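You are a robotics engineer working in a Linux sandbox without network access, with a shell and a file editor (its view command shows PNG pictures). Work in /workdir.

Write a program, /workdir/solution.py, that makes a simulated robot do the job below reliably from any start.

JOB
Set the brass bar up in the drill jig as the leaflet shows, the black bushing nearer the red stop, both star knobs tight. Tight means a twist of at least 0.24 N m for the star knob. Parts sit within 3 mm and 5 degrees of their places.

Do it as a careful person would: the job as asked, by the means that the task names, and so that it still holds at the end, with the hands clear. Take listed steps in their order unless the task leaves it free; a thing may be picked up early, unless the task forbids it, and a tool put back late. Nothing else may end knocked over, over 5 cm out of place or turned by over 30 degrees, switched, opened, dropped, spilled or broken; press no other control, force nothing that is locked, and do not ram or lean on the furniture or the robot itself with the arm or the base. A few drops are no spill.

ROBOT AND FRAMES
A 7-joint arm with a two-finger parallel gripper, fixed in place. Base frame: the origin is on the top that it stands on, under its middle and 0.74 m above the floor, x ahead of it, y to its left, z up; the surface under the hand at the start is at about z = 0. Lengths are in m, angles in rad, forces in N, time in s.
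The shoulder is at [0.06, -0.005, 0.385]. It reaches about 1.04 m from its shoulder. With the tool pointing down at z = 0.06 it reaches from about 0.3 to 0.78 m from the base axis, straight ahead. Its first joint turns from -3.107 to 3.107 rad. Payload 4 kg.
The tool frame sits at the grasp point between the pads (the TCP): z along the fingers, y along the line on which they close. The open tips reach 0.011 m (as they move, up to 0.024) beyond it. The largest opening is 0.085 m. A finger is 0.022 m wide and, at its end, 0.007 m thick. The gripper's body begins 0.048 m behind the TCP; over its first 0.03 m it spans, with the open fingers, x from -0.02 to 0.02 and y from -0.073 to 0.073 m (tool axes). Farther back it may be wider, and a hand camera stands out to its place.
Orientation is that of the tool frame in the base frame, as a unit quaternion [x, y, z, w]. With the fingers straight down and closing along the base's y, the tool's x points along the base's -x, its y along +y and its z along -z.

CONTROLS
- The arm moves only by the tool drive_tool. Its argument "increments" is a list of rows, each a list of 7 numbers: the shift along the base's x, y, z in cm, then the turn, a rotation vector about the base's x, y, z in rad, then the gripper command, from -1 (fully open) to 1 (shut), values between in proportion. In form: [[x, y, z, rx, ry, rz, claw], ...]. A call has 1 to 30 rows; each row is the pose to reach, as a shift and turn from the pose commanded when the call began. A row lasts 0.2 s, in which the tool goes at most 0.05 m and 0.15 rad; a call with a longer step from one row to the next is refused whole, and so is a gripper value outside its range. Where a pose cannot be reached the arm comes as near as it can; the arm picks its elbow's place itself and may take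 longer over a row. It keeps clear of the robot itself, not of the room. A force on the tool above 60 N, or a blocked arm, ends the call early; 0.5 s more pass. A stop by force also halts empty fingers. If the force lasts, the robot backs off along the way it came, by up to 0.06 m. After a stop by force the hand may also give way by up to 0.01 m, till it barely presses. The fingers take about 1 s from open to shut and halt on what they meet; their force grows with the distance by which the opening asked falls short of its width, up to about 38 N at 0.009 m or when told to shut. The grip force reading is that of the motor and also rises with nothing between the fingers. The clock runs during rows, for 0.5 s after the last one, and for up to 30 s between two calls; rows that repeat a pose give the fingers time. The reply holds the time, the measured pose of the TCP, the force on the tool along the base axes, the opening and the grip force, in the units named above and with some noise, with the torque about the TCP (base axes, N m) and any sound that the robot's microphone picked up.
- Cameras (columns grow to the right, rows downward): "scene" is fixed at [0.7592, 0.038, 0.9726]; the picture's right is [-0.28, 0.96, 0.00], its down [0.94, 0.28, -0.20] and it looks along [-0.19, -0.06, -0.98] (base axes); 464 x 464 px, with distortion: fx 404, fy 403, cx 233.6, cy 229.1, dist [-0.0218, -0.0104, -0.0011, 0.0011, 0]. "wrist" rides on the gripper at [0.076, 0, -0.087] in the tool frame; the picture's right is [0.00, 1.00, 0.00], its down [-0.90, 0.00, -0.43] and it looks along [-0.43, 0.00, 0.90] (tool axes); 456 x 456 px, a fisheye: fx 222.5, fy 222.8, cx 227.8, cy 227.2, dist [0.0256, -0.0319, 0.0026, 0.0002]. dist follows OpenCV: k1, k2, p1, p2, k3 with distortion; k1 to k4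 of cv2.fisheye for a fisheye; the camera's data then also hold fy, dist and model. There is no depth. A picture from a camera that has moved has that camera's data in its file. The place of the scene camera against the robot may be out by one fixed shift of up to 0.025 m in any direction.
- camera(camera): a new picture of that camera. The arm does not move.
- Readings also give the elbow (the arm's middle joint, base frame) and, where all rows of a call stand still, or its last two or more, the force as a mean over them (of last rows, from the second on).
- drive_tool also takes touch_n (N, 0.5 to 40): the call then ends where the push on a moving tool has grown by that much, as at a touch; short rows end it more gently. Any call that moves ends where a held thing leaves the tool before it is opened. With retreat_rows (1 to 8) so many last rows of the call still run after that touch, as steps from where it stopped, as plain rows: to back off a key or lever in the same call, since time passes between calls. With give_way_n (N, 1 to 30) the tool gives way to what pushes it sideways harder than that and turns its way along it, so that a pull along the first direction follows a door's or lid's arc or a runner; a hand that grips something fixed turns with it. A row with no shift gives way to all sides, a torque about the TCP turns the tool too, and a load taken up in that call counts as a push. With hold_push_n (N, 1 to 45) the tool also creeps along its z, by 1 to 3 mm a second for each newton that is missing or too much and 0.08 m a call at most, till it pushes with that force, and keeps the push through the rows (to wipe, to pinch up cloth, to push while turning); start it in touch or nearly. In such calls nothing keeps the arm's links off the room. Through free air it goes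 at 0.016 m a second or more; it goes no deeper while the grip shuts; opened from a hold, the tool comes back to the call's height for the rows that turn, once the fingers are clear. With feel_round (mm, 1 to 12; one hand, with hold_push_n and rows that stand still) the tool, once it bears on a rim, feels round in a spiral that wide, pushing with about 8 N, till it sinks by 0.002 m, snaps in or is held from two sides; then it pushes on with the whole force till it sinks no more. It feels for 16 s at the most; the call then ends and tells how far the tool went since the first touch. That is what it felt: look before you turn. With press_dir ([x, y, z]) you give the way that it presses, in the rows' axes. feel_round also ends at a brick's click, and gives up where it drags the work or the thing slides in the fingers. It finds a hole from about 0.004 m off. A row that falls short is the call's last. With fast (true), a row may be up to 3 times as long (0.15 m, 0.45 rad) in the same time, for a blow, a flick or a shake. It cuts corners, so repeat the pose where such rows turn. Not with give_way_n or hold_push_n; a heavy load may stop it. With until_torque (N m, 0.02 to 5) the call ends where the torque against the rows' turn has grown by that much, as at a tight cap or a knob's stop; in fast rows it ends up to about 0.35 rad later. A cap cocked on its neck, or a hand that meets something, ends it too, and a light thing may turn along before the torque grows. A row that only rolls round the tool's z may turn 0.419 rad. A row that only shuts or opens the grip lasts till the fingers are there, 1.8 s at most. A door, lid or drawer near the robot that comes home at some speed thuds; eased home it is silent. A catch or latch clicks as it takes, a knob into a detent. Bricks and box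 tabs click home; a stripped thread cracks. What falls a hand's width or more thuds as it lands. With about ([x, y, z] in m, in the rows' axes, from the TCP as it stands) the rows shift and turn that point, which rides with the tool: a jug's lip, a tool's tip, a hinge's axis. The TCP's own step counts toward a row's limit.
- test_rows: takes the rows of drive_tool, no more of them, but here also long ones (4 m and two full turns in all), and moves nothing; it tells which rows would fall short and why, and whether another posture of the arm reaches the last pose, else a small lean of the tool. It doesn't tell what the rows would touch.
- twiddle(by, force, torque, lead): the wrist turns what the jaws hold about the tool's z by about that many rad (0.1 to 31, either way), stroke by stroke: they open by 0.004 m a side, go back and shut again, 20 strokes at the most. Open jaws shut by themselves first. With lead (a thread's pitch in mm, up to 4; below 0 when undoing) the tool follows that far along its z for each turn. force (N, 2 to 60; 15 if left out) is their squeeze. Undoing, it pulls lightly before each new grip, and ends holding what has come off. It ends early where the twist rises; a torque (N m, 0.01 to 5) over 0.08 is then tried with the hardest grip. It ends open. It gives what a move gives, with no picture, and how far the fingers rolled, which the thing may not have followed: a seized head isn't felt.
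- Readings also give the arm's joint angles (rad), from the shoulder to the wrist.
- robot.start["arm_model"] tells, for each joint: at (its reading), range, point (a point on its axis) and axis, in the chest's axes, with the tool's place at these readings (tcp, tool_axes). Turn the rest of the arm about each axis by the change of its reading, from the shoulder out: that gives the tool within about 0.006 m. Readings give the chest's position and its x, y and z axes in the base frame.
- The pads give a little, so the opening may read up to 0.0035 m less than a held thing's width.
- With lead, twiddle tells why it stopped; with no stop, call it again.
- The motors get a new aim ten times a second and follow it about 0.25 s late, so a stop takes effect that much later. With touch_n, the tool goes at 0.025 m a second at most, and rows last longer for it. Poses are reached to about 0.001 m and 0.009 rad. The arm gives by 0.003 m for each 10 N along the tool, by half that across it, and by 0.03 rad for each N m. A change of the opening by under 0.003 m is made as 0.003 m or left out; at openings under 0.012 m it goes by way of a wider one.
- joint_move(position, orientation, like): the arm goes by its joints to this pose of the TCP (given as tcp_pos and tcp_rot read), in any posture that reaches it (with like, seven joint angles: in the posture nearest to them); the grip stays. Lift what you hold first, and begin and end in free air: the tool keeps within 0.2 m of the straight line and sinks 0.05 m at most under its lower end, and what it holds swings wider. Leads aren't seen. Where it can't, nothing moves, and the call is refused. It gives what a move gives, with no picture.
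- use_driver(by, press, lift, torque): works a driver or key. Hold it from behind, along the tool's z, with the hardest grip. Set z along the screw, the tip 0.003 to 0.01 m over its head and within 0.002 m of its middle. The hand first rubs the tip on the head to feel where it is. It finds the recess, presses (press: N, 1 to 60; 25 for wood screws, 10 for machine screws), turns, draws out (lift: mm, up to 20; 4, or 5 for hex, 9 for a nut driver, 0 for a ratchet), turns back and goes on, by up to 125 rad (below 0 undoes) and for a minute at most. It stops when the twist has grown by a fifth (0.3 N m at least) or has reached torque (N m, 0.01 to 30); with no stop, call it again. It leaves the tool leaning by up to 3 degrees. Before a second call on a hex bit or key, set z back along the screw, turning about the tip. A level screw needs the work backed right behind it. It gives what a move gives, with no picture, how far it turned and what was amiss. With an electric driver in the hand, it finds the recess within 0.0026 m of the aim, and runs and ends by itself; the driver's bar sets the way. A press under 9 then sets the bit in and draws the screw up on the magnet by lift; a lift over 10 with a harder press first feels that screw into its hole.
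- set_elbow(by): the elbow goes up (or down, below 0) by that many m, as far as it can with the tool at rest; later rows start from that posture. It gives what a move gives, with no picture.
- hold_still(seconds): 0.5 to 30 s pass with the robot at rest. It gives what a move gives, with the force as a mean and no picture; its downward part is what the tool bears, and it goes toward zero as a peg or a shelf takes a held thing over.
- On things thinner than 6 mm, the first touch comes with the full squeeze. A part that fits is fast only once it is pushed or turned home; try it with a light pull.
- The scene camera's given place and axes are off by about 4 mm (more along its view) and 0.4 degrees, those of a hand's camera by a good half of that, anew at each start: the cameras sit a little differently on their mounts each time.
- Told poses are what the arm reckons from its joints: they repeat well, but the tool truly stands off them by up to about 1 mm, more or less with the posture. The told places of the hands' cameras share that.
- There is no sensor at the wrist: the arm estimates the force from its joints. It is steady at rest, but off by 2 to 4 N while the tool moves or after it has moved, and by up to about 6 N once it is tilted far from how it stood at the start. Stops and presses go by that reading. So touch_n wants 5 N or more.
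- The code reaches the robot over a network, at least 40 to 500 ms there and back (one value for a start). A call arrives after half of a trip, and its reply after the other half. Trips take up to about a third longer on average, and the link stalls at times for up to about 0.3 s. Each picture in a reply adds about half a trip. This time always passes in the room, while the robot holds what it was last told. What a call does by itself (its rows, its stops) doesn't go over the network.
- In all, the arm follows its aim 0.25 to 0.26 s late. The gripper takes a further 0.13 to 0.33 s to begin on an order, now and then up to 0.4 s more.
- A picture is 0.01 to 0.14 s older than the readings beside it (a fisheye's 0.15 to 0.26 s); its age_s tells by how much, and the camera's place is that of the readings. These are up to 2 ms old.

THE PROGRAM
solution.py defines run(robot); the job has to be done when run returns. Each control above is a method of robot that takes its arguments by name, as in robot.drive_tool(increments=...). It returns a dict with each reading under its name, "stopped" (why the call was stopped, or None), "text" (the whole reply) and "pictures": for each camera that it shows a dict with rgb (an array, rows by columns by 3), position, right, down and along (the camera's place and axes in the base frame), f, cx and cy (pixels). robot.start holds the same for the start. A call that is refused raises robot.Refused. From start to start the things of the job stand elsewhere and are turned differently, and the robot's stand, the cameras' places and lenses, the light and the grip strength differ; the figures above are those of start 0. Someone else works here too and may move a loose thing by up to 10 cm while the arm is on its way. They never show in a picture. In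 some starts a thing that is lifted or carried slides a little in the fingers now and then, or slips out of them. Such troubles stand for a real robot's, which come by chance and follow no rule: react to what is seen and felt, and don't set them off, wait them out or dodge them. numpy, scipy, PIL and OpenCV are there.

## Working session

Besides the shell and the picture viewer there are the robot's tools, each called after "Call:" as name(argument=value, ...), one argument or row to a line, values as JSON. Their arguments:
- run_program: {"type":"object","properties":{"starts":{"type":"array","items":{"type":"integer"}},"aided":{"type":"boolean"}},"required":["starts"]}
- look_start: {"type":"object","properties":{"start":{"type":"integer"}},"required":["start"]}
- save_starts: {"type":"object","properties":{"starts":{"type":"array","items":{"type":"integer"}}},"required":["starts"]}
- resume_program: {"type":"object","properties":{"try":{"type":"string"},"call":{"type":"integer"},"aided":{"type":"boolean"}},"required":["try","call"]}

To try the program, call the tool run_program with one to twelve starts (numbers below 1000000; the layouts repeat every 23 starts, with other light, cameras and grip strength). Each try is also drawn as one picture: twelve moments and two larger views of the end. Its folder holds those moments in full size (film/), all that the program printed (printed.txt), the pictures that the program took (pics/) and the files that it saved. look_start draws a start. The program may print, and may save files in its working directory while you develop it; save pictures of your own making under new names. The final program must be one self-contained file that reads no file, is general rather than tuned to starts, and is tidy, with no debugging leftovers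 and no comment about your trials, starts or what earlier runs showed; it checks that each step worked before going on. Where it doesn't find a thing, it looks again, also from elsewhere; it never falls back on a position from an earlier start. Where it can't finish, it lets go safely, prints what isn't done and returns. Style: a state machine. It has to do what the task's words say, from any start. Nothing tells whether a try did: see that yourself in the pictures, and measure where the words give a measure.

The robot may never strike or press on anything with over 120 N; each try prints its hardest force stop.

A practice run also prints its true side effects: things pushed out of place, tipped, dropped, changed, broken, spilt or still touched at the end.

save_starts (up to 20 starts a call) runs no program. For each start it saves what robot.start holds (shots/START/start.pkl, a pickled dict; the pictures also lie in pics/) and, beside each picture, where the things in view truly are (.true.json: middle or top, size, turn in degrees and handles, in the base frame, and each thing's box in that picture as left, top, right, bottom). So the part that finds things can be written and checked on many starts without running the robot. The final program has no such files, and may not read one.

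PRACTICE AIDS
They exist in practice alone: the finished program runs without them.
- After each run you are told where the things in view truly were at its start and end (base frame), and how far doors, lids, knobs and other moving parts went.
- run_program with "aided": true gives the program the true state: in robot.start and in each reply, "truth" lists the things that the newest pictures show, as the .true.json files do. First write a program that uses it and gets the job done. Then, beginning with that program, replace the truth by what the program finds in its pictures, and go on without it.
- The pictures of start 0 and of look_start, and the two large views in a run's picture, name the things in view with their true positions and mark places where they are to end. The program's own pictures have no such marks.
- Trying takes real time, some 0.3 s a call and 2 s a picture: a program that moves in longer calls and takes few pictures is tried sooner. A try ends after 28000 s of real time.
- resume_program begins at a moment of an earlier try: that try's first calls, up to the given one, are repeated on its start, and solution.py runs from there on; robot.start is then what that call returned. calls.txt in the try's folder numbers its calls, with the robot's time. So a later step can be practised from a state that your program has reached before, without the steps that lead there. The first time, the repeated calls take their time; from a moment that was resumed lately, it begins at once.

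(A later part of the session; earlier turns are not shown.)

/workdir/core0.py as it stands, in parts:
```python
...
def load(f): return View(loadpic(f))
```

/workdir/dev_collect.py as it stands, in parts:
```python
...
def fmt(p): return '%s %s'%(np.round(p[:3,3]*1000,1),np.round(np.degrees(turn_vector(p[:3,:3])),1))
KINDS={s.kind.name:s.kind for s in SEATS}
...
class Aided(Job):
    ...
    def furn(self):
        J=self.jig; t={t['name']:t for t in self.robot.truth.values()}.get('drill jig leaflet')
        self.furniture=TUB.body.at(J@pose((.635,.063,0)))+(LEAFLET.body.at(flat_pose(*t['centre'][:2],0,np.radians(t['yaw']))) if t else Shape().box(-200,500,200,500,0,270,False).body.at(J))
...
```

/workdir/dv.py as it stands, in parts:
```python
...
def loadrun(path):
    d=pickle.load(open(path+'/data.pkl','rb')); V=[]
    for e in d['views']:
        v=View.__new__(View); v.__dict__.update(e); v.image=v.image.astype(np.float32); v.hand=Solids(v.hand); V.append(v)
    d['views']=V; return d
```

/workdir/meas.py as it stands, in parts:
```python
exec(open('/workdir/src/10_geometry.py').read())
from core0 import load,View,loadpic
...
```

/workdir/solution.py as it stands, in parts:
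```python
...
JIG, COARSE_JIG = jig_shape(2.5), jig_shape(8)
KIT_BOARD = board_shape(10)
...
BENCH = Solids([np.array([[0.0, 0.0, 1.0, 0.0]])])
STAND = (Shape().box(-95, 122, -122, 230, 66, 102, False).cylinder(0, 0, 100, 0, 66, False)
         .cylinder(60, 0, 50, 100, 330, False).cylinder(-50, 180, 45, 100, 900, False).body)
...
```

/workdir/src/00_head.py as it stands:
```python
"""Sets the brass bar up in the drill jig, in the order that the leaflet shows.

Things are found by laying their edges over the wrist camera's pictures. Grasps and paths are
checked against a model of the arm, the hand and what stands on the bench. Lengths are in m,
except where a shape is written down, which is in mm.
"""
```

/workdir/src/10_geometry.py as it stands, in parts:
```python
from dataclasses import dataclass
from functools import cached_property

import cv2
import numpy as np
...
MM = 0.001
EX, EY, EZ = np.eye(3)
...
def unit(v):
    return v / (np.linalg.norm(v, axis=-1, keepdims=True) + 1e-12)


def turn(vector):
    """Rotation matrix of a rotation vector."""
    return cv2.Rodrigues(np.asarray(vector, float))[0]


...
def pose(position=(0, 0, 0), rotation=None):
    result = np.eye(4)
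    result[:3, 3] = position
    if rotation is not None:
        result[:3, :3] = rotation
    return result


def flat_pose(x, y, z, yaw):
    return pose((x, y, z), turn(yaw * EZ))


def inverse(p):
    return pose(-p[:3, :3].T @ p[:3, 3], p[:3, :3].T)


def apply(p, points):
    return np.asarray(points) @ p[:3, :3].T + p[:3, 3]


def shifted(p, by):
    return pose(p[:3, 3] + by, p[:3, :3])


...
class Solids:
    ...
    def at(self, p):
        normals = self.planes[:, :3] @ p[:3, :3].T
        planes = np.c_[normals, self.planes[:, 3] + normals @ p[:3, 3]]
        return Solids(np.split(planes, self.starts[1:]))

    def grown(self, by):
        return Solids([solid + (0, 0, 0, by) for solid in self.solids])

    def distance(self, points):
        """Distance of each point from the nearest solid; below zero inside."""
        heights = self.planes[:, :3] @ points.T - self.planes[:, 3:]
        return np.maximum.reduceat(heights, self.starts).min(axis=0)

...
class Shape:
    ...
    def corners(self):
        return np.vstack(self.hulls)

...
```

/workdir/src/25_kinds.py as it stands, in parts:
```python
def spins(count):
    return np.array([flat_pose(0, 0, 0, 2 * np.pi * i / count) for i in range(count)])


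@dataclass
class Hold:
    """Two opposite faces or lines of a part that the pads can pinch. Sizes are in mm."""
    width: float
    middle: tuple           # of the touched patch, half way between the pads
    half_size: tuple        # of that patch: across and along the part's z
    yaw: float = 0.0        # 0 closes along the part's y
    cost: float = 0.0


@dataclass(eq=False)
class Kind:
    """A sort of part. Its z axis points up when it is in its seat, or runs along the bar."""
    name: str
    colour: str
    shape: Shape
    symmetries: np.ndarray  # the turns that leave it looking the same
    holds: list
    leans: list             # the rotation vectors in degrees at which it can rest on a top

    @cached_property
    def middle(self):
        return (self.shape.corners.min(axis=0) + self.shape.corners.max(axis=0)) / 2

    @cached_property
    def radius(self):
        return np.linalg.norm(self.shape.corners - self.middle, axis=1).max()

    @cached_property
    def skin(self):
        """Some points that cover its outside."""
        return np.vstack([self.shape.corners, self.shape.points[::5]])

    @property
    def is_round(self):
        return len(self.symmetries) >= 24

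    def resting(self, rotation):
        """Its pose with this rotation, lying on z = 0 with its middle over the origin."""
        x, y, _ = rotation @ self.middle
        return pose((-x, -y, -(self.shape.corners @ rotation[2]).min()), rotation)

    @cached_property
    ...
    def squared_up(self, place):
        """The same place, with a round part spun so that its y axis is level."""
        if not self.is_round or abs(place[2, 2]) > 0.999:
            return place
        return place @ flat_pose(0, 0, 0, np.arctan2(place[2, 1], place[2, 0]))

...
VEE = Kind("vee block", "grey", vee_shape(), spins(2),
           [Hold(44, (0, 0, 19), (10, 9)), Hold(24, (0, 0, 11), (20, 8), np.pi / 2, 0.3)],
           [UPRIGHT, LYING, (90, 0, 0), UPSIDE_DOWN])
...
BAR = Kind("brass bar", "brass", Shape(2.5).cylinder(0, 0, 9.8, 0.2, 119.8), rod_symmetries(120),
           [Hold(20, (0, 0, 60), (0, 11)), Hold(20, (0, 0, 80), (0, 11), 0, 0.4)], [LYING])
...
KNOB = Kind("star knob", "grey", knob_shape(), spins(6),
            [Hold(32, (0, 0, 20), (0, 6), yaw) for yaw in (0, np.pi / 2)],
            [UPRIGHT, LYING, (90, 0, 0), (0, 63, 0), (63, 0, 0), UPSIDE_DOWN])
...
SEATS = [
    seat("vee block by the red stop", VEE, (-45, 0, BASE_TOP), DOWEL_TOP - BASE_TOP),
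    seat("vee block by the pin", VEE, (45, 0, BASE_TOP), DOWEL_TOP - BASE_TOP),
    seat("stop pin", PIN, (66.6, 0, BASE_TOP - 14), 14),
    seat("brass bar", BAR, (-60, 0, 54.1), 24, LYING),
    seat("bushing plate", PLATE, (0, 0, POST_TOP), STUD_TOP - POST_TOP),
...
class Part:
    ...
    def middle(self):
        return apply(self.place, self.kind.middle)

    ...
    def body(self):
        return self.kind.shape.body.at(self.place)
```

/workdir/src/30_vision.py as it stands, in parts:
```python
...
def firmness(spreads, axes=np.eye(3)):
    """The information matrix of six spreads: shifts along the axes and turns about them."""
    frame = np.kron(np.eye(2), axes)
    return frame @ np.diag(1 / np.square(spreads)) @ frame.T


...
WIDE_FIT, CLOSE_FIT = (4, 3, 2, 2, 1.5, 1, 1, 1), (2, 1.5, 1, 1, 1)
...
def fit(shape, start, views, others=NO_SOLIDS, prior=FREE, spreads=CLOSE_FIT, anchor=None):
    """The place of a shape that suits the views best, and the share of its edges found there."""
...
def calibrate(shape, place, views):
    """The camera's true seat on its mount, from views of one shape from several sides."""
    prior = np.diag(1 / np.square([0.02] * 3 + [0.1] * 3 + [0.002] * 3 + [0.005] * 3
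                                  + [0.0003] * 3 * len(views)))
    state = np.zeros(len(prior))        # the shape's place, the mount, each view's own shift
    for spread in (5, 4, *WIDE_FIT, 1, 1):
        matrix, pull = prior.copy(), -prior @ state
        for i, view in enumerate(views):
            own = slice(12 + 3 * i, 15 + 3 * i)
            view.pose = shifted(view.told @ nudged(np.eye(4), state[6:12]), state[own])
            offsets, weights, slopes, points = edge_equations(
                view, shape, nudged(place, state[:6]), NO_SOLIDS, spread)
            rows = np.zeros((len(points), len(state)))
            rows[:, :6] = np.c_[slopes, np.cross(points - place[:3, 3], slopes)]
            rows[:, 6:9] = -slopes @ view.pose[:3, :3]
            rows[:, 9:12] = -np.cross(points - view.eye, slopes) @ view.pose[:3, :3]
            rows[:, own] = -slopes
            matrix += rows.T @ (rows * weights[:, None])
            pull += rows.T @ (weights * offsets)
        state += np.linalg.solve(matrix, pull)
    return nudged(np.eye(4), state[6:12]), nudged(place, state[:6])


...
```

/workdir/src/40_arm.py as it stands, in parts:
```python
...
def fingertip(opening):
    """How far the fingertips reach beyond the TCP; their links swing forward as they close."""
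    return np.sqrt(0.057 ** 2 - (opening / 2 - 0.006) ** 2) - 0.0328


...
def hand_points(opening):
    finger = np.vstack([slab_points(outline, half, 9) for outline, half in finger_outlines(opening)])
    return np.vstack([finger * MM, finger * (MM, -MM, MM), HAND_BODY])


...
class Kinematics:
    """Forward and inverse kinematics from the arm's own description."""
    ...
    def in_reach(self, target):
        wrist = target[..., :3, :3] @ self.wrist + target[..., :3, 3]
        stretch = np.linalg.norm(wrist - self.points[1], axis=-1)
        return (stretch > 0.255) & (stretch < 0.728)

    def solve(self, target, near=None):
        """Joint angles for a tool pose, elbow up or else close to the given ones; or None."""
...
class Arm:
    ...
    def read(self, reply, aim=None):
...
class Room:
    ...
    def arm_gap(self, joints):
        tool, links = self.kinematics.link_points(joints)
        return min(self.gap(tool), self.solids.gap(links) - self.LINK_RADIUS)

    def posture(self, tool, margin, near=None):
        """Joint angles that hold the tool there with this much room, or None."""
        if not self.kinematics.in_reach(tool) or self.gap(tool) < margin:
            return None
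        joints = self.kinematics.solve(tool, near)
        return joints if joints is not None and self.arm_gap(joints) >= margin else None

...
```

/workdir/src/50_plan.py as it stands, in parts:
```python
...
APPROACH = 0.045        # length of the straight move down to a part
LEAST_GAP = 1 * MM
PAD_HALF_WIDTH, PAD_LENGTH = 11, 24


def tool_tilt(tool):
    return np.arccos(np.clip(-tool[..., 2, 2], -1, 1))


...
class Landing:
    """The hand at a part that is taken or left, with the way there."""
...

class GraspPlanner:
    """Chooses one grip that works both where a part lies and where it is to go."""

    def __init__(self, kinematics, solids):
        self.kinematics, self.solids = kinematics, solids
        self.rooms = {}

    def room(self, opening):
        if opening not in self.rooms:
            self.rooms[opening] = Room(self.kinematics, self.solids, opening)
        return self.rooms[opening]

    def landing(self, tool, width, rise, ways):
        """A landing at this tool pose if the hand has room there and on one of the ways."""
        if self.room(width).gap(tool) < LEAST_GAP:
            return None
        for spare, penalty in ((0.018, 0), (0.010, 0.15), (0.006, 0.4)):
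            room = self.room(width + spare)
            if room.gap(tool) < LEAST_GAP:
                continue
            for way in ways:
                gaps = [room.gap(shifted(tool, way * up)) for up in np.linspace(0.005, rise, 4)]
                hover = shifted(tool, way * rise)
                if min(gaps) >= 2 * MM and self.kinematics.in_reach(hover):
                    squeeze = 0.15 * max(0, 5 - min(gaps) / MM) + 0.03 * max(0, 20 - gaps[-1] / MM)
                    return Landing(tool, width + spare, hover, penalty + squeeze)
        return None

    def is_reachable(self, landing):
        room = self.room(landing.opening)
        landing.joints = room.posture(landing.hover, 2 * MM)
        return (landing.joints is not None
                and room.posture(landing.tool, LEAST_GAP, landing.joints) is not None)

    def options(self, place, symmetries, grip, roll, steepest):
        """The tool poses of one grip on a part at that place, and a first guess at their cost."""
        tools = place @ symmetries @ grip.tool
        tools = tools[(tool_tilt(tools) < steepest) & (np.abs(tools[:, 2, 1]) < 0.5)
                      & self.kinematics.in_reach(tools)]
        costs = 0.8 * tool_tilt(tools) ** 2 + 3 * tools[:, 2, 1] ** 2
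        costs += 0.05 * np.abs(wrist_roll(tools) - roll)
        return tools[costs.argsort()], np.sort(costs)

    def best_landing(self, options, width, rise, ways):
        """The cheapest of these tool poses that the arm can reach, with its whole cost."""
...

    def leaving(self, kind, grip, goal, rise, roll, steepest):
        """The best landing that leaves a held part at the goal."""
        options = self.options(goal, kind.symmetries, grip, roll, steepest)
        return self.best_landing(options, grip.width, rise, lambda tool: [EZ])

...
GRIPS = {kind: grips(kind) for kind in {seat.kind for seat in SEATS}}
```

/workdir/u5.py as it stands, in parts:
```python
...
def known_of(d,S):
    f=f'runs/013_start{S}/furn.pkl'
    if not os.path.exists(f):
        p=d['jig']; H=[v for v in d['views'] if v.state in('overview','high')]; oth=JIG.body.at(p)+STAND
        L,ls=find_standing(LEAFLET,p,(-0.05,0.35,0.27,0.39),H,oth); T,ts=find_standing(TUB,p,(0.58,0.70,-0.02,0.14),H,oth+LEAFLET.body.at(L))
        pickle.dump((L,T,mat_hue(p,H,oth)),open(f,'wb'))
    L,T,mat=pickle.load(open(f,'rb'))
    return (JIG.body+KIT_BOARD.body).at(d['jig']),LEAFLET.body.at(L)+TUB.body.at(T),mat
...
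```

```bash
cd /workdir && export OMP_NUM_THREADS=1 OPENBLAS_NUM_THREADS=1 && cat > u9.py <<'E'
from u5 import *
for S,name,pick in ((112,'vee block',0),(96,'vee block',0),(96,'star knob',1),(113,'gold drill bushing',0),(103,'brass bar',0)):
    d=loadrun(f'runs/013_start{S}'); J=d['jig']; floor,furn,mat=known_of(d,S); K=Kinematics(d['start'])
    parts=[Part(KINDS[n],p) for n,p,_ in d['parts']]; p=sorted([q for q in parts if q.kind.name==name],key=lambda q:q.middle[0])[pick]; k=p.kind
    W=BENCH+floor+furn.grown(0.002)
    for o in parts:
        if o is not p: W=W+o.body.grown(0.002)
    print(S,name,'jig frame',(apply(inverse(J),p.middle)*1000).round(),'z axis',J[:3,:3].T@p.place[:3,2],'y axis',J[:3,:3].T@p.place[:3,1],'gap to furn',furn.gap(apply(p.place,k.skin))*1000,STAND.gap(apply(p.place,k.skin))*1000)
    res=[]; G=GraspPlanner(K,W)
    for g in GRIPS[k]:
        for t in p.place@k.symmetries@g.tool:
            if tool_tilt(t)<1.4 and abs(t[2,1])<0.7 and K.in_reach(t): res.append((min(G.room(g.width).gap(t),G.room(g.width+.006).gap(t)),t,g))
    res.sort(key=lambda r:-r[0]); n=0
    for gap,t,g in res[:200]:
        q=K.solve(t)
        if q is None: continue
        L=G.landing(t,g.width,APPROACH,[-t[:3,2],EZ]); n+=1
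        print('   gap %.1f tilt %.0f ytilt %.2f w %.0f cost %.1f armgap %.0f'%(gap*1000,np.degrees(tool_tilt(t)),t[2,1],g.width*1000,g.cost,G.room(g.width).arm_gap(q)*1000),q,bool(L),L and G.is_reachable(L))
        if n>=3: break
    print('   best without IK %.1f'%(res[0][0]*1000))
E
python u9.py
```

```text
112 vee block jig frame [-186.  -40.   18.] z axis [-0.25 -0.02  0.97] y axis [ 0.07 -1.   -0.  ] gap to furn 176.63370929866736 31.65237853474388
   gap 1.6 tilt 45 ytilt -0.00 w 44 cost 0.7 armgap 2 [-0.46  1.21 -0.25  2.33 -0.21  0.35 -0.2 ] False None
   gap 1.6 tilt 45 ytilt -0.00 w 44 cost 0.5 armgap 2 [-0.46  1.21 -0.25  2.33 -0.21  0.35 -0.21] False None
   gap 1.5 tilt 45 ytilt -0.00 w 44 cost 0.3 armgap 2 [-0.46  1.22 -0.25  2.33 -0.21  0.34 -0.21] False None
   best without IK 1.6
96 vee block jig frame [-182.  -64.   18.] z axis [-0.18  0.01  0.98] y axis [-0.98  0.09 -0.18] gap to furn 219.35220666195778 28.899970246660743
   gap 6.2 tilt 60 ytilt -0.18 w 44 cost 0.3 armgap 6 [ 0.7   1.3  -0.09  1.91  0.12  0.99  2.82] True False
   gap 6.2 tilt 60 ytilt -0.18 w 44 cost 0.8 armgap 7 [ 0.7   1.3  -0.1   1.9   0.12  1.01  2.82] True False
   gap 6.0 tilt 60 ytilt -0.18 w 44 cost 0.5 armgap 6 [ 0.7   1.3  -0.09  1.9   0.12  1.    2.82] True False
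   best without IK 6.2
96 star knob jig frame [466.  16.  19.] z axis [ 1.   -0.03  0.01] y axis [-0.03 -0.6   0.8 ] gap to furn 26.535380229905424 512.4282826496526
   gap 12.8 tilt 22 ytilt 0.12 w 32 cost 0.9 armgap 13 [-0.53  1.1  -0.01  1.39  0.02  0.28  2.82] True True
   gap 12.8 tilt 22 ytilt -0.12 w 32 cost 0.9 armgap 13 [-0.53  1.1  -0.01  1.39 -0.    0.28 -0.3 ] True True
   gap 11.9 tilt 31 ytilt 0.12 w 32 cost 0.9 armgap 12 [-0.43  1.08  0.1   1.58  0.02 -0.06  2.74] True True
   best without IK 12.8
113 gold drill bushing jig frame [456.  22.  10.] z axis [ 1.    0.02 -0.01] y axis [ 0.02 -1.   -0.  ] gap to furn 35.99728203405117 614.0021727558934
   gap 5.7 tilt 19 ytilt 0.00 w 20 cost 0.9 armgap 6 [ 0.31  1.28 -0.09  0.92 -0.11  0.65 -2.58] True True
   gap 5.7 tilt 19 ytilt -0.00 w 20 cost 0.9 armgap 6 [ 0.31  1.28 -0.09  0.92 -0.11  0.65  0.56] True True
   gap 4.7 tilt 29 ytilt 0.00 w 20 cost 0.9 armgap 5 [ 0.19  1.24 -0.23  1.17 -0.16  0.32 -2.42] True True
   best without IK 5.7
103 brass bar jig frame [154. 204.  10.] z axis [-1.    0.02 -0.01] y axis [0.02 1.   0.  ] gap to furn 3.334904041748195 199.30782697765943
   gap -3.3 tilt 18 ytilt 0.26 w 20 cost 1.5 armgap -1 [ 0.41  1.   -0.13  1.73 -0.15  0.65 -2.72] False None
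   gap -3.3 tilt 18 ytilt -0.26 w 20 cost 1.5 armgap -1 [ 0.42  1.   -0.12  1.73 -0.17  0.65  0.44] False None
   gap -3.4 tilt 31 ytilt 0.50 w 20 cost 1.5 armgap -2 [ 0.23  1.11 -0.19  1.61 -0.31  0.84 -2.42] False None
   best without IK -3.3
```

```bash
cd /workdir && export OMP_NUM_THREADS=1 OPENBLAS_NUM_THREADS=1 && cat > u9.py <<'E'
from u5 import *
S=112
d=loadrun(f'runs/013_start{S}'); J=d['jig']; floor,furn,mat=known_of(d,S); K=Kinematics(d['start'])
parts=[Part(KINDS[n],p) for n,p,_ in d['parts']]; vs=sorted([q for q in parts if q.kind is VEE],key=lambda q:q.middle[0]); p=vs[0]; k=VEE
obs={'bench':BENCH,'jig':JIG.body.at(J),'board':KIT_BOARD.body.at(J),'stand':STAND,'vee':vs[1].body}
for g in GRIPS[k]:
    for t in p.place@k.symmetries@g.tool:
        if g.cost<0.45 and tool_tilt(t)<1.3 and abs(t[2,1])<0.7 and K.in_reach(t):
            P=hand_points(g.width+.006); W=apply(t,P); gs={n:o.distance(W) for n,o in obs.items()}; m=min(gs,key=lambda n:gs[n].min())
            if gs[m].min()>-0.012: print('w%.0f tilt %.0f cost %.2f'%(g.width*1000,np.degrees(tool_tilt(t)),g.cost),'cam out' if t[:3,0]@t[:3,3]>0 else 'cam in',{n:round(x.min()*1000) for n,x in gs.items()},m,(P[gs[m].argmin()]*1000).round(),K.solve(t) is not None)
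E
python u9.py
```

```text
w44 tilt 55 cost 0.02 cam out {'bench': -3, 'jig': -8, 'board': -3, 'stand': 6, 'vee': 70} jig [  90.  -17. -110.] True
w44 tilt 55 cost 0.14 cam out {'bench': -2, 'jig': -9, 'board': -1, 'stand': 8, 'vee': 71} jig [  90.  -17. -106.] True
w44 tilt 55 cost 0.28 cam out {'bench': 0, 'jig': -9, 'board': 0, 'stand': 7, 'vee': 71} jig [ 78. -17. -85.] True
w44 tilt 55 cost 0.35 cam out {'bench': 0, 'jig': -9, 'board': -1, 'stand': 6, 'vee': 72} jig [ 78.   6. -85.] True
w44 tilt 55 cost 0.43 cam out {'bench': 1, 'jig': -8, 'board': -2, 'stand': 4, 'vee': 69} jig [ 103.  -17. -118.] True
w44 tilt 55 cost 0.43 cam out {'bench': -7, 'jig': -9, 'board': -2, 'stand': 9, 'vee': 71} jig [ 78. -17. -97.] True
w44 tilt 45 cost 0.03 cam out {'bench': 7, 'jig': -2, 'board': 7, 'stand': 1, 'vee': 67} jig [103.  17. -94.] True
w44 tilt 45 cost 0.15 cam out {'bench': 9, 'jig': -1, 'board': 9, 'stand': 2, 'vee': 68} jig [103.  17. -94.] True
w44 tilt 45 cost 0.28 cam out {'bench': 11, 'jig': 1, 'board': 10, 'stand': 3, 'vee': 68} jig [103.  17. -94.] True
w44 tilt 45 cost 0.35 cam out {'bench': 11, 'jig': 2, 'board': 9, 'stand': 3, 'vee': 69} jig [103.  17. -94.] True
w44 tilt 45 cost 0.42 cam out {'bench': 11, 'jig': -1, 'board': 11, 'stand': -2, 'vee': 67} stand [-18.  61. -32.] True
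w44 tilt 45 cost 0.42 cam out {'bench': 4, 'jig': -6, 'board': 4, 'stand': 4, 'vee': 68} jig [103.  17. -94.] True
w44 tilt 45 cost 0.03 cam in {'bench': 7, 'jig': 0, 'board': 7, 'stand': 1, 'vee': 67} jig [-58.  19. -99.] True
w44 tilt 45 cost 0.15 cam in {'bench': 9, 'jig': 0, 'board': 9, 'stand': 2, 'vee': 68} jig [-58.  19. -85.] True
w44 tilt 45 cost 0.28 cam in {'bench': 11, 'jig': 0, 'board': 10, 'stand': 3, 'vee': 68} jig [-58.  19. -85.] True
w44 tilt 45 cost 0.35 cam in {'bench': 11, 'jig': 0, 'board': 9, 'stand': 3, 'vee': 69} jig [-58.  19. -85.] True
w44 tilt 45 cost 0.42 cam in {'bench': 4, 'jig': -1, 'board': 4, 'stand': 4, 'vee': 68} jig [-58.  19. -99.] True
w44 tilt 45 cost 0.42 cam in {'bench': 11, 'jig': 2, 'board': 11, 'stand': -2, 'vee': 67} stand [ 18. -61. -32.] True
w44 tilt 55 cost 0.02 cam in {'bench': 7, 'jig': -1, 'board': 9, 'stand': 6, 'vee': 70} jig [-58.  19. -99.] True
w44 tilt 55 cost 0.14 cam in {'bench': 9, 'jig': 0, 'board': 7, 'stand': 8, 'vee': 71} jig [-46.  19. -99.] True
w44 tilt 55 cost 0.28 cam in {'bench': 10, 'jig': 0, 'board': 9, 'stand': 7, 'vee': 71} jig [-46.  19. -99.] True
w44 tilt 55 cost 0.35 cam in {'bench': 10, 'jig': 0, 'board': 9, 'stand': 6, 'vee': 72} jig [-46.  19. -99.] True
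w44 tilt 55 cost 0.43 cam in {'bench': 3, 'jig': -1, 'board': 6, 'stand': 9, 'vee': 71} jig [ -34.   19. -103.] True
w44 tilt 55 cost 0.43 cam in {'bench': 11, 'jig': 0, 'board': 12, 'stand': 4, 'vee': 69} jig [-58.  19. -99.] True
w44 tilt 65 cost 0.01 cam in {'bench': 7, 'jig': -8, 'board': 4, 'stand': 11, 'vee': 72} jig [-58.  19. -99.] True
w44 tilt 65 cost 0.13 cam in {'bench': 9, 'jig': -9, 'board': 5, 'stand': 12, 'vee': 73} jig [-58.  19. -99.] True
w44 tilt 65 cost 0.27 cam in {'bench': 9, 'jig': -8, 'board': 5, 'stand': 12, 'vee': 73} jig [-58.  19. -99.] True
w44 tilt 65 cost 0.35 cam in {'bench': 10, 'jig': -8, 'board': 6, 'stand': 11, 'vee': 73} jig [-58.  19. -99.] True
w44 tilt 65 cost 0.45 cam in {'bench': 3, 'jig': -9, 'board': -1, 'stand': 15, 'vee': 73} jig [-46.  -6. -85.] True
w44 tilt 65 cost 0.45 cam out {'bench': 12, 'jig': -7, 'board': 8, 'stand': 9, 'vee': 71} jig [-58.  19. -85.] True
```

```bash
cd /workdir && export OMP_NUM_THREADS=1 OPENBLAS_NUM_THREADS=1 && python - <<'E'
def rep(a,b):
    global s
    assert a in s,a; s=s.replace(a,b)
p='src/50_plan.py'; s=open(p).read()
a=s.index('@dataclass(eq=False)\nclass Grip'); b=s.index('@dataclass\nclass Landing')
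s=s[:a]+'''@dataclass(eq=False)
class Grip:
    """A way to hold a part: the tool's pose in the part's frame."""
    tool: np.ndarray
    width: float
    cost: float = 0.0
    is_firm: bool = True    # a pinch with the very tips is only good for moving a part aside


def grips(kind):
    """The ways to pinch a kind of part, leaving out those that its symmetries give."""
    found = []
    for hold in kind.holds:
        frame = flat_pose(*np.array(hold.middle) * MM, hold.yaw)
        across, along = (np.linspace(-half, half, 9) for half in hold.half_size)
        patch = np.stack(np.meshgrid(across, [0], along), axis=-1).reshape(-1, 3)
        reaches = [reach for reach in (9, 6.5, 4.5, 3.5, 2, 0.5, -1, -3) if reach <= hold.deepest]
        for pitch, aside, reach in product(range(-180, 180, 5), (0, -5, 5), reaches):
            rotation = turn(np.radians(pitch) * EY) @ np.diag([-1.0, 1.0, -1.0])
            x, _, z = (patch @ rotation).T
            share = np.mean((np.abs(x - aside) < PAD_HALF_WIDTH + 0.1)
                            & (z < reach) & (z > reach - PAD_LENGTH))
            is_firm = reach >= 3 or np.ptp(z) >= 3
            if share >= 0.4 or not is_firm and not aside:
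                tcp = np.array([aside * MM, 0, reach * MM - fingertip(hold.width * MM)])
                cost = (hold.cost + 2 * (1 - share * is_firm) ** 2 + 0.06 * abs(aside)
                        + 0.02 * (hold.deepest - reach) + 0.02 * (pitch % 10))
                found.append(Grip(frame @ pose(rotation @ tcp, rotation), hold.width * MM, cost, is_firm))
    return found


'''+s[b:]
rep('''                if min(gaps) >= 2 * MM and self.kinematics.in_reach(hover):
                    squeeze = 0.15 * max(0, 5 - min(gaps) / MM) + 0.03 * max(0, 20 - gaps[-1] / MM)
                    return Landing(tool, width + spare, hover, penalty + squeeze)
        return None''','''                if min(gaps) >= LEAST_GAP and self.kinematics.in_reach(hover):
                    squeeze = 0.06 * max(0, 5 - min(gaps) / MM) ** 2 + 0.03 * max(0, 20 - gaps[-1] / MM)
                    found.append(Landing(tool, width + spare, hover, penalty + squeeze))
                    if squeeze == 0:
                        return min(found, key=lambda landing: landing.cost)
        return min(found, key=lambda landing: landing.cost, default=None)''')
rep('''            return None
        for spare, penalty''','''            return None
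        found = []
        for spare, penalty''')
rep('room.posture(landing.hover, 2 * MM)','room.posture(landing.hover, LEAST_GAP)')
rep('(np.abs(tools[:, 2, 1]) < 0.5)','(np.abs(tools[:, 2, 1]) < 0.52)')
a=s.index('    def leaving(self'); b=s.index('GRIPS = ')
s=s[:a]+'''    def leaving(self, kind, grip, goal, roll):
        """The best landing that leaves a held part at the goal."""
        options = self.options(goal.place, kind.symmetries, grip, roll, goal.steepest)
        return self.best_landing(options, grip.width, goal.rise, lambda tool: [EZ])

    def plan(self, part, goals, grips, roll, limit):
        """The cheapest plan under the limit that brings the part to one of the goals, or None."""
        kind, ranked = part.kind, []
        for grip in grips:
            takes = self.options(part.place, kind.symmetries, grip, roll, STEEPEST)
            for goal in goals if len(takes[1]) else []:
                leaves = self.options(goal.place, kind.symmetries, grip, 0, goal.steepest)
                if len(leaves[1]):
                    ranked.append((grip.cost + takes[1][0] + leaves[1][0], grip, takes, goal))
        best, takings = None, {}
        for least, grip, takes, goal in sorted(ranked, key=lambda entry: entry[0]):
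            if least >= limit:
                break
            if grip not in takings:
                takings[grip] = self.best_landing(takes, grip.width, APPROACH,
                                                  lambda tool: [-tool[:3, 2], EZ])
            taking = takings[grip]
            leaving = taking and self.leaving(kind, grip, goal, 0)
            cost = grip.cost + taking.cost + leaving.cost if leaving else np.inf
            if cost < limit:
                best, limit = Plan(grip, taking, leaving, goal, cost), cost - 0.2
        return best


'''+s[b:]
rep('''class GraspPlanner:''','''@dataclass
class Goal:
    """Where a part may be left, how far straight down it goes there, and the hand's most tilt."""
    place: np.ndarray
    rise: float = 0.025
    steepest: float = STEEPEST
    seat: Seat = None


@dataclass
class Plan:
    grip: Grip
    taking: Landing
    leaving: Landing
    goal: Goal
    cost: float


class GraspPlanner:''')
rep('LEAST_GAP = 1 * MM\n','LEAST_GAP = 1 * MM\nSTEEPEST = 1.15         # rad that the hand may lean\n')
open(p,'w').write(s)
p='src/00_head.py'; s=open(p).read()
rep('from functools import cached_property\n','from functools import cached_property\nfrom itertools import product\n'); open(p,'w').write(s)
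p='src/25_kinds.py'; s=open(p).read()
rep('''    cost: float = 0.0
''','''    cost: float = 0.0
    deepest: float = 9      # how far the fingertips may reach past the middle
''')
rep('Hold(32, (0, 0, 20), (0, 6), yaw)','Hold(32, (0, 0, 20), (0, 4.4), yaw, deepest=4.5)')
open(p,'w').write(s)
E
cat > u8.py <<'E'
from u5 import *
def chain(K,W,J,p,s,floor):
    out=''; G=GraspPlanner(K,W); k=p.kind; p=Part(k,p.place)
    for _ in range(4):
        b=G.plan(p,[Goal(J@s.place,s.depth+0.008,0.2 if k is KNOB else 0.65)],[g for g in GRIPS[k] if g.is_firm],0,4); tag='D'
        if not b:
            for i,rest in enumerate(k.rests):
                tag='S%d'%i; b=G.plan(p,[Goal(J@flat_pose(.2,-.2,0,0)@y@rest) for y in spins(1 if k.is_round and rest[2,2]>.99 else 6)],GRIPS[k],0,7)
                if b: break
        if not b: return out+'NONE'
        out+='%s:%.1f/%.0f/%.0f '%(tag,b.cost,np.degrees(tool_tilt(b.taking.tool)),np.degrees(tool_tilt(b.leaving.tool)))
        if tag=='D': return out
        p.place=k.squared_up(b.goal.place)
    return out+'LOOP'
if __name__=='__main__':
  for S in map(int,sys.argv[1:]):
    d=loadrun(f'runs/013_start{S}'); J=d['jig']; floor,furn,mat=known_of(d,S); F=BENCH+floor+furn.grown(0.002); K=Kinematics(d['start'])
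    parts=[Part(KINDS[n],KINDS[n].squared_up(p)) for n,p,_ in d['parts']]; out=[]
    for s in SEATS:
        p=[p for p in parts if p.kind is s.kind and not p.seat][0]; W=F
        for o in parts:
            if o is not p: W=W+(o.body if o.seat else o.body.grown(0.002))
        t=time.time(); c=chain(K,W,J,p,s,floor)
        if 'S' in c or 'N' in c or time.time()-t>8 or float(c[2:5])>1: out.append('%s %s(%.0f)'%(s.kind.name[:3],c,time.time()-t))
        p.seat=s; p.place=J@s.place
    print(S,' | '.join(out),flush=True)
E
(python u8.py 93 94 96 97 98 103 > /tmp/a 2>&1 & python u8.py 106 108 110 112 113 114 > /tmp/b 2>&1; wait; cat /tmp/a /tmp/b)
```

```text
Traceback (most recent call last):
  File "/workdir/u8.py", line 1, in <module>
    from u5 import *
  File "/workdir/u5.py", line 1, in <module>
    from dv import *
  File "/workdir/dv.py", line 2, in <module>
    for f in sorted(glob.glob('/workdir/src/[0-9]*.py')): exec(compile(open(f).read(),f,'exec'))
                                                          ~~~~^^^^^^^^^^^^^^^^^^^^^^^^^^^^^^^^^^
  File "/workdir/src/50_plan.py", line 188, in <module>
    GRIPS = {kind: grips(kind) for kind in {seat.kind for seat in SEATS}}
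                   ~~~~~^^^^^^
  File "/workdir/src/50_plan.py", line 58, in grips
    reaches = [reach for reach in (9, 6.5, 4.5, 3.5, 2, 0.5, -1, -3) if reach <= hold.deepest]
                                                                                 ^^^^^^^^^^^^
AttributeError: 'Hold' object has no attribute 'deepest'
Traceback (most recent call last):
  File "/workdir/u8.py", line 1, in <module>
    from u5 import *
  File "/workdir/u5.py", line 1, in <module>
    from dv import *
  File "/workdir/dv.py", line 2, in <module>
    for f in sorted(glob.glob('/workdir/src/[0-9]*.py')): exec(compile(open(f).read(),f,'exec'))
                                                          ~~~~^^^^^^^^^^^^^^^^^^^^^^^^^^^^^^^^^^
  File "/workdir/src/50_plan.py", line 188, in <module>
    GRIPS = {kind: grips(kind) for kind in {seat.kind for seat in SEATS}}
                   ~~~~~^^^^^^
  File "/workdir/src/50_plan.py", line 58, in grips
    reaches = [reach for reach in (9, 6.5, 4.5, 3.5, 2, 0.5, -1, -3) if reach <= hold.deepest]
                                                                                 ^^^^^^^^^^^^
AttributeError: 'Hold' object has no attribute 'deepest'Traceback (most recent call last):
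  File "<stdin>", line 106, in <module>
  File "<stdin>", line 3, in rep
AssertionError: from functools import cached_property
```

```bash
cd /workdir && export OMP_NUM_THREADS=1 OPENBLAS_NUM_THREADS=1 && python - <<'E'
def rep(a,b):
    global s
    assert a in s,a; s=s.replace(a,b)
p='src/10_geometry.py'; s=open(p).read()
rep('from functools import cached_property\n','from functools import cached_property\nfrom itertools import product\n'); open(p,'w').write(s)
p='src/25_kinds.py'; s=open(p).read()
rep('''    cost: float = 0.0
''','''    cost: float = 0.0
    deepest: float = 9      # how far the fingertips may reach past the middle
''')
rep('Hold(32, (0, 0, 20), (0, 6), yaw)','Hold(32, (0, 0, 20), (0, 4.4), yaw, deepest=4.5)')
open(p,'w').write(s)
E
(python u8.py 93 94 96 97 98 103 > /tmp/a 2>&1 & python u8.py 106 108 110 112 113 114 > /tmp/b 2>&1; wait; cat /tmp/a /tmp/b)
```

```text
93 bra D:0.9/0/0 (15) | sta S0:0.2/20/20 D:0.0/0/0 (2)
94 bra D:1.7/21/15 (15) | sta S0:0.9/18/50 D:0.0/0/0 (2) | sta S0:0.2/20/20 D:0.0/0/0 (2)
96 vee S0:2.8/55/55 D:0.1/0/0 (4) | bra D:1.0/10/10 (14) | sta S1:0.3/7/0 S0:1.1/50/40 D:0.1/10/10 (3)
97 bra D:1.5/25/25 (4)
98 bra D:1.0/0/0 (8) | sta S0:1.0/20/50 D:0.0/0/0 (1)
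103 bra NONE(7)
106 vee S0:3.8/65/65 D:0.3/10/10 (4) | bra D:1.1/0/0 (15)
108 bra D:1.0/0/0 (16) | bla S0:1.2/29/60 D:0.3/0/0 (1)
110 bra D:1.4/10/10 (7)
112 vee NONE(3)
113 bra D:0.9/5/0 (11) | gol S1:0.2/9/10 S1:0.1/0/0 S1:0.1/0/0 S1:0.1/0/0 LOOP(3)
114 bra D:1.0/0/0 (11) | sta S0:1.2/39/50 D:0.0/0/0 (1)
```

```bash
cd /workdir && export OMP_NUM_THREADS=1 OPENBLAS_NUM_THREADS=1 && cat > u9.py <<'E'
from u5 import *
for S,name,pick in ((112,'vee block',0),(106,'vee block',0),(103,'brass bar',0)):
    d=loadrun(f'runs/013_start{S}'); J=d['jig']; floor,furn,mat=known_of(d,S); K=Kinematics(d['start'])
    parts=[Part(KINDS[n],KINDS[n].squared_up(p)) for n,p,_ in d['parts']]; p=sorted([q for q in parts if q.kind.name==name],key=lambda q:np.linalg.norm(q.middle))[pick]; k=p.kind
    W=BENCH+floor+furn.grown(0.002)
    for o in parts:
        if o is not p: W=W+o.body.grown(0.002)
    print(S,name,p.middle*1000)
    res=[]; G=GraspPlanner(K,W)
    for g in GRIPS[k]:
        for t in p.place@k.symmetries@g.tool:
            if tool_tilt(t)<1.2 and abs(t[2,1])<0.7 and K.in_reach(t): res.append((min(G.room(g.width).gap(t),G.room(g.width+.006).gap(t)),t,g))
    res.sort(key=lambda r:-r[0]); n=0
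    for gap,t,g in res[:200]:
        q=K.solve(t)
        if q is None: continue
        L=G.landing(t,g.width,APPROACH,[-t[:3,2],EZ]); n+=1; R=G.room(g.width+.006)
        print('   gap %.1f tilt %.0f ytilt %.2f w %.0f cost %.1f'%(gap*1000,np.degrees(tool_tilt(t)),t[2,1],g.width*1000,g.cost),q,bool(L),L and G.is_reachable(L),[[round(R.gap(shifted(t,w*u))*1000,1) for u in (.005,.015,.03,.045)] for w in (-t[:3,2],EZ,unit(EZ-t[:3,2]))])
        if n>=6: break
E
python u9.py | sed 's/np.float64//g'
```

```text
112 vee block [148.7   86.37  16.98]
   gap 2.2 tilt 40 ytilt 0.00 w 44 cost 1.2 [-0.46  1.19 -0.29  2.4  -0.13  0.22  2.82] True True [[(4.3), (9.1), (16.4), (23.6)], [(1.8), (1.8), (1.8), (1.7)], [(3.1), (5.7), (9.6), (13.4)]]
   gap 1.8 tilt 40 ytilt 0.00 w 44 cost 1.0 [-0.46  1.19 -0.29  2.4  -0.12  0.22  2.82] True True [[(3.5), (8.4), (15.7), (22.9)], [(1.1), (1.1), (1.1), (1.0)], [(2.4), (5.0), (8.9), (12.6)]]
   gap 1.7 tilt 40 ytilt -0.00 w 44 cost 0.8 [-0.45  1.2  -0.28  2.4  -0.15  0.21 -0.3 ] True True [[(1.5), (1.8), (1.4), (1.8)], [(0.3), (-0.1), (-0.1), (-0.3)], [(1.2), (3.8), (4.0), (7.6)]]
   gap 1.7 tilt 40 ytilt -0.00 w 44 cost 0.9 [-0.45  1.2  -0.28  2.4  -0.15  0.21 -0.3 ] True True [[(1.5), (2.5), (1.7), (1.4)], [(0.4), (0.4), (0.4), (0.2)], [(1.6), (4.3), (3.5), (7.1)]]
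   gap 1.6 tilt 40 ytilt -0.00 w 44 cost 1.0 [-0.45  1.19 -0.28  2.4  -0.15  0.22 -0.3 ] True True [[(1.4), (3.3), (2.5), (1.0)], [(1.1), (1.1), (1.1), (1.0)], [(1.9), (5.0), (2.9), (7.6)]]
   gap 1.6 tilt 45 ytilt -0.00 w 44 cost 0.7 [-0.46  1.21 -0.25  2.33 -0.21  0.35 -0.2 ] False None [[(1.3), (-1.2), (-0.3), (-3.0)], [(1.6), (2.0), (2.0), (-0.7)], [(1.4), (2.8), (2.1), (5.6)]]
106 vee block [  65.78 -152.63   14.74]
   gap 7.2 tilt 65 ytilt -0.00 w 44 cost 1.0 [-2.35  1.4  -0.29  1.76  0.01  1.11  2.83] True True [[(6.8), (9.4), (18.4), (22.7)], [(3.8), (0.4), (0.4), (-4.3)], [(5.6), (5.8), (9.6), (11.7)]]
   gap 6.6 tilt 65 ytilt -0.00 w 44 cost 0.4 [-2.34  1.4  -0.29  1.78  0.01  1.09  2.83] True True [[(6.9), (7.0), (15.1), (19.7)], [(3.9), (-1.7), (-2.9), (-6.3)], [(5.6), (2.5), (7.8), (8.4)]]
   gap 6.3 tilt 65 ytilt -0.00 w 44 cost 0.8 [-2.35  1.4  -0.29  1.77  0.01  1.1   2.83] True True [[(6.1), (8.5), (17.5), (21.8)], [(3.3), (-0.5), (-0.5), (-5.2)], [(4.7), (4.9), (10.0), (10.8)]]
   gap 6.1 tilt 65 ytilt -0.00 w 44 cost 0.5 [-2.34  1.4  -0.29  1.77  0.01  1.09  2.83] True True [[(7.4), (6.7), (15.7), (20.0)], [(4.5), (-2.1), (-2.3), (-6.7)], [(5.3), (3.1), (8.4), (9.0)]]
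   gap 6.0 tilt 65 ytilt -0.00 w 44 cost 0.2 [-2.34  1.41 -0.29  1.78  0.01  1.08  2.83] True True [[(5.7), (7.8), (13.9), (20.5)], [(2.7), (-0.8), (-4.1), (-6.5)], [(4.4), (1.5), (6.6), (7.2)]]
   gap 5.5 tilt 65 ytilt -0.00 w 44 cost 0.6 [-2.34  1.4  -0.29  1.77  0.01  1.1   2.83] True True [[(6.8), (7.6), (16.6), (20.9)], [(3.9), (-1.4), (-1.4), (-6.1)], [(4.7), (4.0), (9.1), (9.9)]]
103 brass bar [371.21 243.11   7.53]
   gap 0.5 tilt 30 ytilt 0.50 w 20 cost 2.6 [ 0.1   1.07 -0.29  1.78 -0.37  0.59 -2.31] False None [[(4.8), (9.4), (22.4), (35.4)], [(5.5), (12.0), (19.6), (27.1)], [(5.3), (12.6), (25.4), (36.4)]]
   gap 0.5 tilt 30 ytilt -0.50 w 20 cost 2.6 [ 0.1   1.07 -0.29  1.78 -0.37  0.59  0.83] False None [[(4.8), (9.4), (22.4), (35.4)], [(5.5), (12.0), (19.6), (27.1)], [(5.3), (12.6), (25.4), (36.4)]]
   gap 0.3 tilt 30 ytilt -0.50 w 20 cost 2.2 [ 0.07  1.06 -0.3   1.84 -0.37  0.55  0.86] False None [[(4.6), (9.4), (22.2), (35.2)], [(5.3), (11.9), (19.4), (27.0)], [(5.1), (12.9), (25.2), (36.3)]]
   gap 0.3 tilt 30 ytilt -0.50 w 20 cost 2.2 [ 0.07  1.06 -0.3   1.84 -0.37  0.55  0.86] False None [[(4.6), (9.4), (22.2), (35.2)], [(5.3), (11.9), (19.4), (27.0)], [(5.1), (12.9), (25.2), (36.3)]]
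   gap 0.3 tilt 30 ytilt 0.50 w 20 cost 2.2 [ 0.07  1.06 -0.3   1.84 -0.37  0.55 -2.28] False None [[(4.6), (9.4), (22.2), (35.2)], [(5.3), (11.9), (19.4), (27.0)], [(5.1), (12.9), (25.2), (36.3)]]
   gap 0.3 tilt 30 ytilt 0.50 w 20 cost 2.2 [ 0.07  1.06 -0.3   1.84 -0.37  0.55 -2.28] False None [[(4.6), (9.4), (22.2), (35.2)], [(5.3), (11.9), (19.4), (27.0)], [(5.1), (12.9), (25.2), (36.3)]]
```

```bash
cd /workdir && export OMP_NUM_THREADS=1 OPENBLAS_NUM_THREADS=1 && python - <<'E'
def rep(a,b):
    global s
    assert a in s,a; s=s.replace(a,b)
p='src/30_vision.py'; s=open(p).read()
rep('''    """The camera's true seat on its mount, from views of one shape from several sides."""
    prior = np.diag(1 / np.square([0.02] * 3 + [0.1] * 3 + [0.002] * 3 + [0.005] * 3
                                  + [0.0003] * 3 * len(views)))
''','''    """The camera's true seat on its mount and the place of a shape that stands on the bench,
    from views of that shape from several sides."""
    place = flat_pose(*place[:2, 3], 0, np.arctan2(place[1, 0], place[0, 0]))
    prior = np.diag(1 / np.square([0.02, 0.02, 0.0004, 0.002, 0.002, 0.1]
                                  + [0.002, 0.002, 0.004] + [0.005] * 3 + [0.0003] * 3 * len(views)))
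''')
open(p,'w').write(s)
E
cat > u10.py <<'E'
from u5 import *
for S in map(int,sys.argv[1:]):
    d=loadrun(f'runs/013_start{S}'); V=[v for v in d['views'] if v.state=='calibrate_camera']
    c,J=calibrate(JIG,d['jig'],V); 
    for v in d['views']: v.pose=v.told@c
    out=[]
    for n,p,i in d['parts']:
        k=KINDS[n]
        if p[2,2]>.9999 or k is BAR:
            q,s=fit(k.shape,p,d['views'][i:i+2],(JIG.body+KIT_BOARD.body).at(J),firmness([.02]*3+[.001 if k is not BAR else .1]*2+[.5]),WIDE_FIT); z=(apply(q,k.shape.corners)[:,2].min()-k.shape.corners[:,2].min()*(k is not BAR))*1000
            out.append('%s %.1f'%(n[:3],z-6*(z>3)))
    print(S,fmt(d['correction']),'->',fmt(c),'z %.1f'%(J[2,3]*1000),'share %.2f'%fit(JIG,J,V)[1],' '.join(out))
E
(python u10.py 93 94 96 97 98 103 > /tmp/a 2>&1 & python u10.py 106 108 110 112 113 114 > /tmp/b 2>&1; wait; cat /tmp/a /tmp/b); python - <<'E'
import pickle,glob
print(sorted(round(pickle.load(open(f,'rb'))['tcp_pos'][2],2) for f in glob.glob('/workdir/shots/*/start.pkl')))
E
```

```text
93 [-0.2 -1.7 -2.4] [ 0.1  0.  -0.1] -> [-0.5 -1.8 -2.2] [ 0.1  0.1 -0.1] z -0.0 share 0.48 sta -1.1 gol -0.2 sta -0.7 bla 0.2 bus 0.6 vee 0.3 vee 0.2 bra 0.9 sto 0.1
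94 [-0.3 -0.7  0.8] [ 0.  -0.   0.1] -> [-0.6 -0.8  1.1] [0.  0.  0.1] z -0.1 share 0.47 bus 0.5 gol -0.3 bla -0.7 sto 1.4 sta -0.9 bra -0.4 vee -0.0 vee 0.6
96 [-0.3  1.5  0.9] [-0.  -0.1  0. ] -> [-0.3  1.5  1.1] [ 0.  -0.1  0. ] z 0.0 share 0.49 sta -0.7 sto -1.4 bla -0.5 gol -0.3 bra 1.3 vee -0.1
97 [ 0.3 -0.3  1.7] [-0.2  0.2  0.1] -> [0.4 0.1 1.3] [-0.1  0.2  0.1] z -0.1 share 0.47 bus 0.3 sta -0.7 sta -0.8 bla -1.0 sto -0.7 gol 0.2 bra 0.3 vee 0.1
98 [0.4 0.6 5.1] [-0.2  0.1 -0.1] -> [0.3 0.7 5. ] [-0.2  0.1 -0.1] z -0.4 share 0.46 gol -0.7 bra -0.4 sto -0.5 sta -1.1 bla -0.8 vee -0.3 vee -0.7
103 [ 0.8 -2.1 -3.7] [-0.2  0.2  0.1] -> [ 1.  -1.6 -4.7] [-0.2  0.2  0.1] z -0.5 share 0.49 bus 0.1 sta -0.9 bla -0.5 sta -1.1 sto -1.1 gol -0.8 bra -1.3 vee -0.9
106 [2.  0.2 0.4] [-0.3  0.1  0.1] -> [1.8 0.1 0.1] [-0.3  0.2  0. ] z -0.4 share 0.39 bla -1.0 sta -1.3 sto -0.8 bra -0.9 gol -0.2 sta -1.1 bus 0.0 vee 0.3
108 [ 0.7  1.5 -0. ] [0.1 0.1 0.1] -> [ 0.6  1.4 -0. ] [0.1 0.1 0.1] z -0.2 share 0.53 bra -0.3 sta -0.7 sto -0.6 sta -0.6 gol -0.5 vee -0.8
110 [ 2.  -0.2 -6.3] [-0.4 -0.1 -0.1] -> [ 1.8 -0.1 -6.6] [-0.4  0.  -0.1] z -0.4 share 0.47 bus -0.9 sta -2.2 bla -1.2 sto 0.6 sta -1.4 gol -2.9 bra -0.0 vee 0.1 vee -0.0
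112 [-2.7  0.7 -0.6] [-0.  -0.1 -0.2] -> [-2.6  0.7 -1. ] [-0.  -0.1 -0.1] z -0.3 share 0.48 bra -0.8 bla -0.7 sto -0.8 sta -1.1 sta -1.0 bus 0.1 gol -0.5 vee -0.7
113 [ 1.   1.2 -4.7] [-0.2 -0.   0.1] -> [ 1.2  1.7 -5.5] [-0.2  0.   0. ] z -0.2 share 0.44 bra 0.0 vee -0.1 vee -0.4 bus -0.2 sta -1.6 sta -1.9 bla -1.6 sto -1.1
114 [ 0.1 -2.5 -0.8] [-0.3  0.   0.1] -> [ 0.2 -2.2 -1.2] [-0.3  0.   0.1] z -0.2 share 0.48 gol -0.4 sta -1.7 bla -0.6 bus 0.2 bra -0.7 vee -1.0 sto -0.2
[0.26, 0.27, 0.27, 0.27, 0.28, 0.29, 0.29, 0.29, 0.29, 0.29, 0.29, 0.3, 0.3, 0.31, 0.32, 0.32, 0.33, 0.33, 0.33, 0.33, 0.33, 0.34, 0.34, 0.34, 0.34, 0.34, 0.36, 0.36]
```

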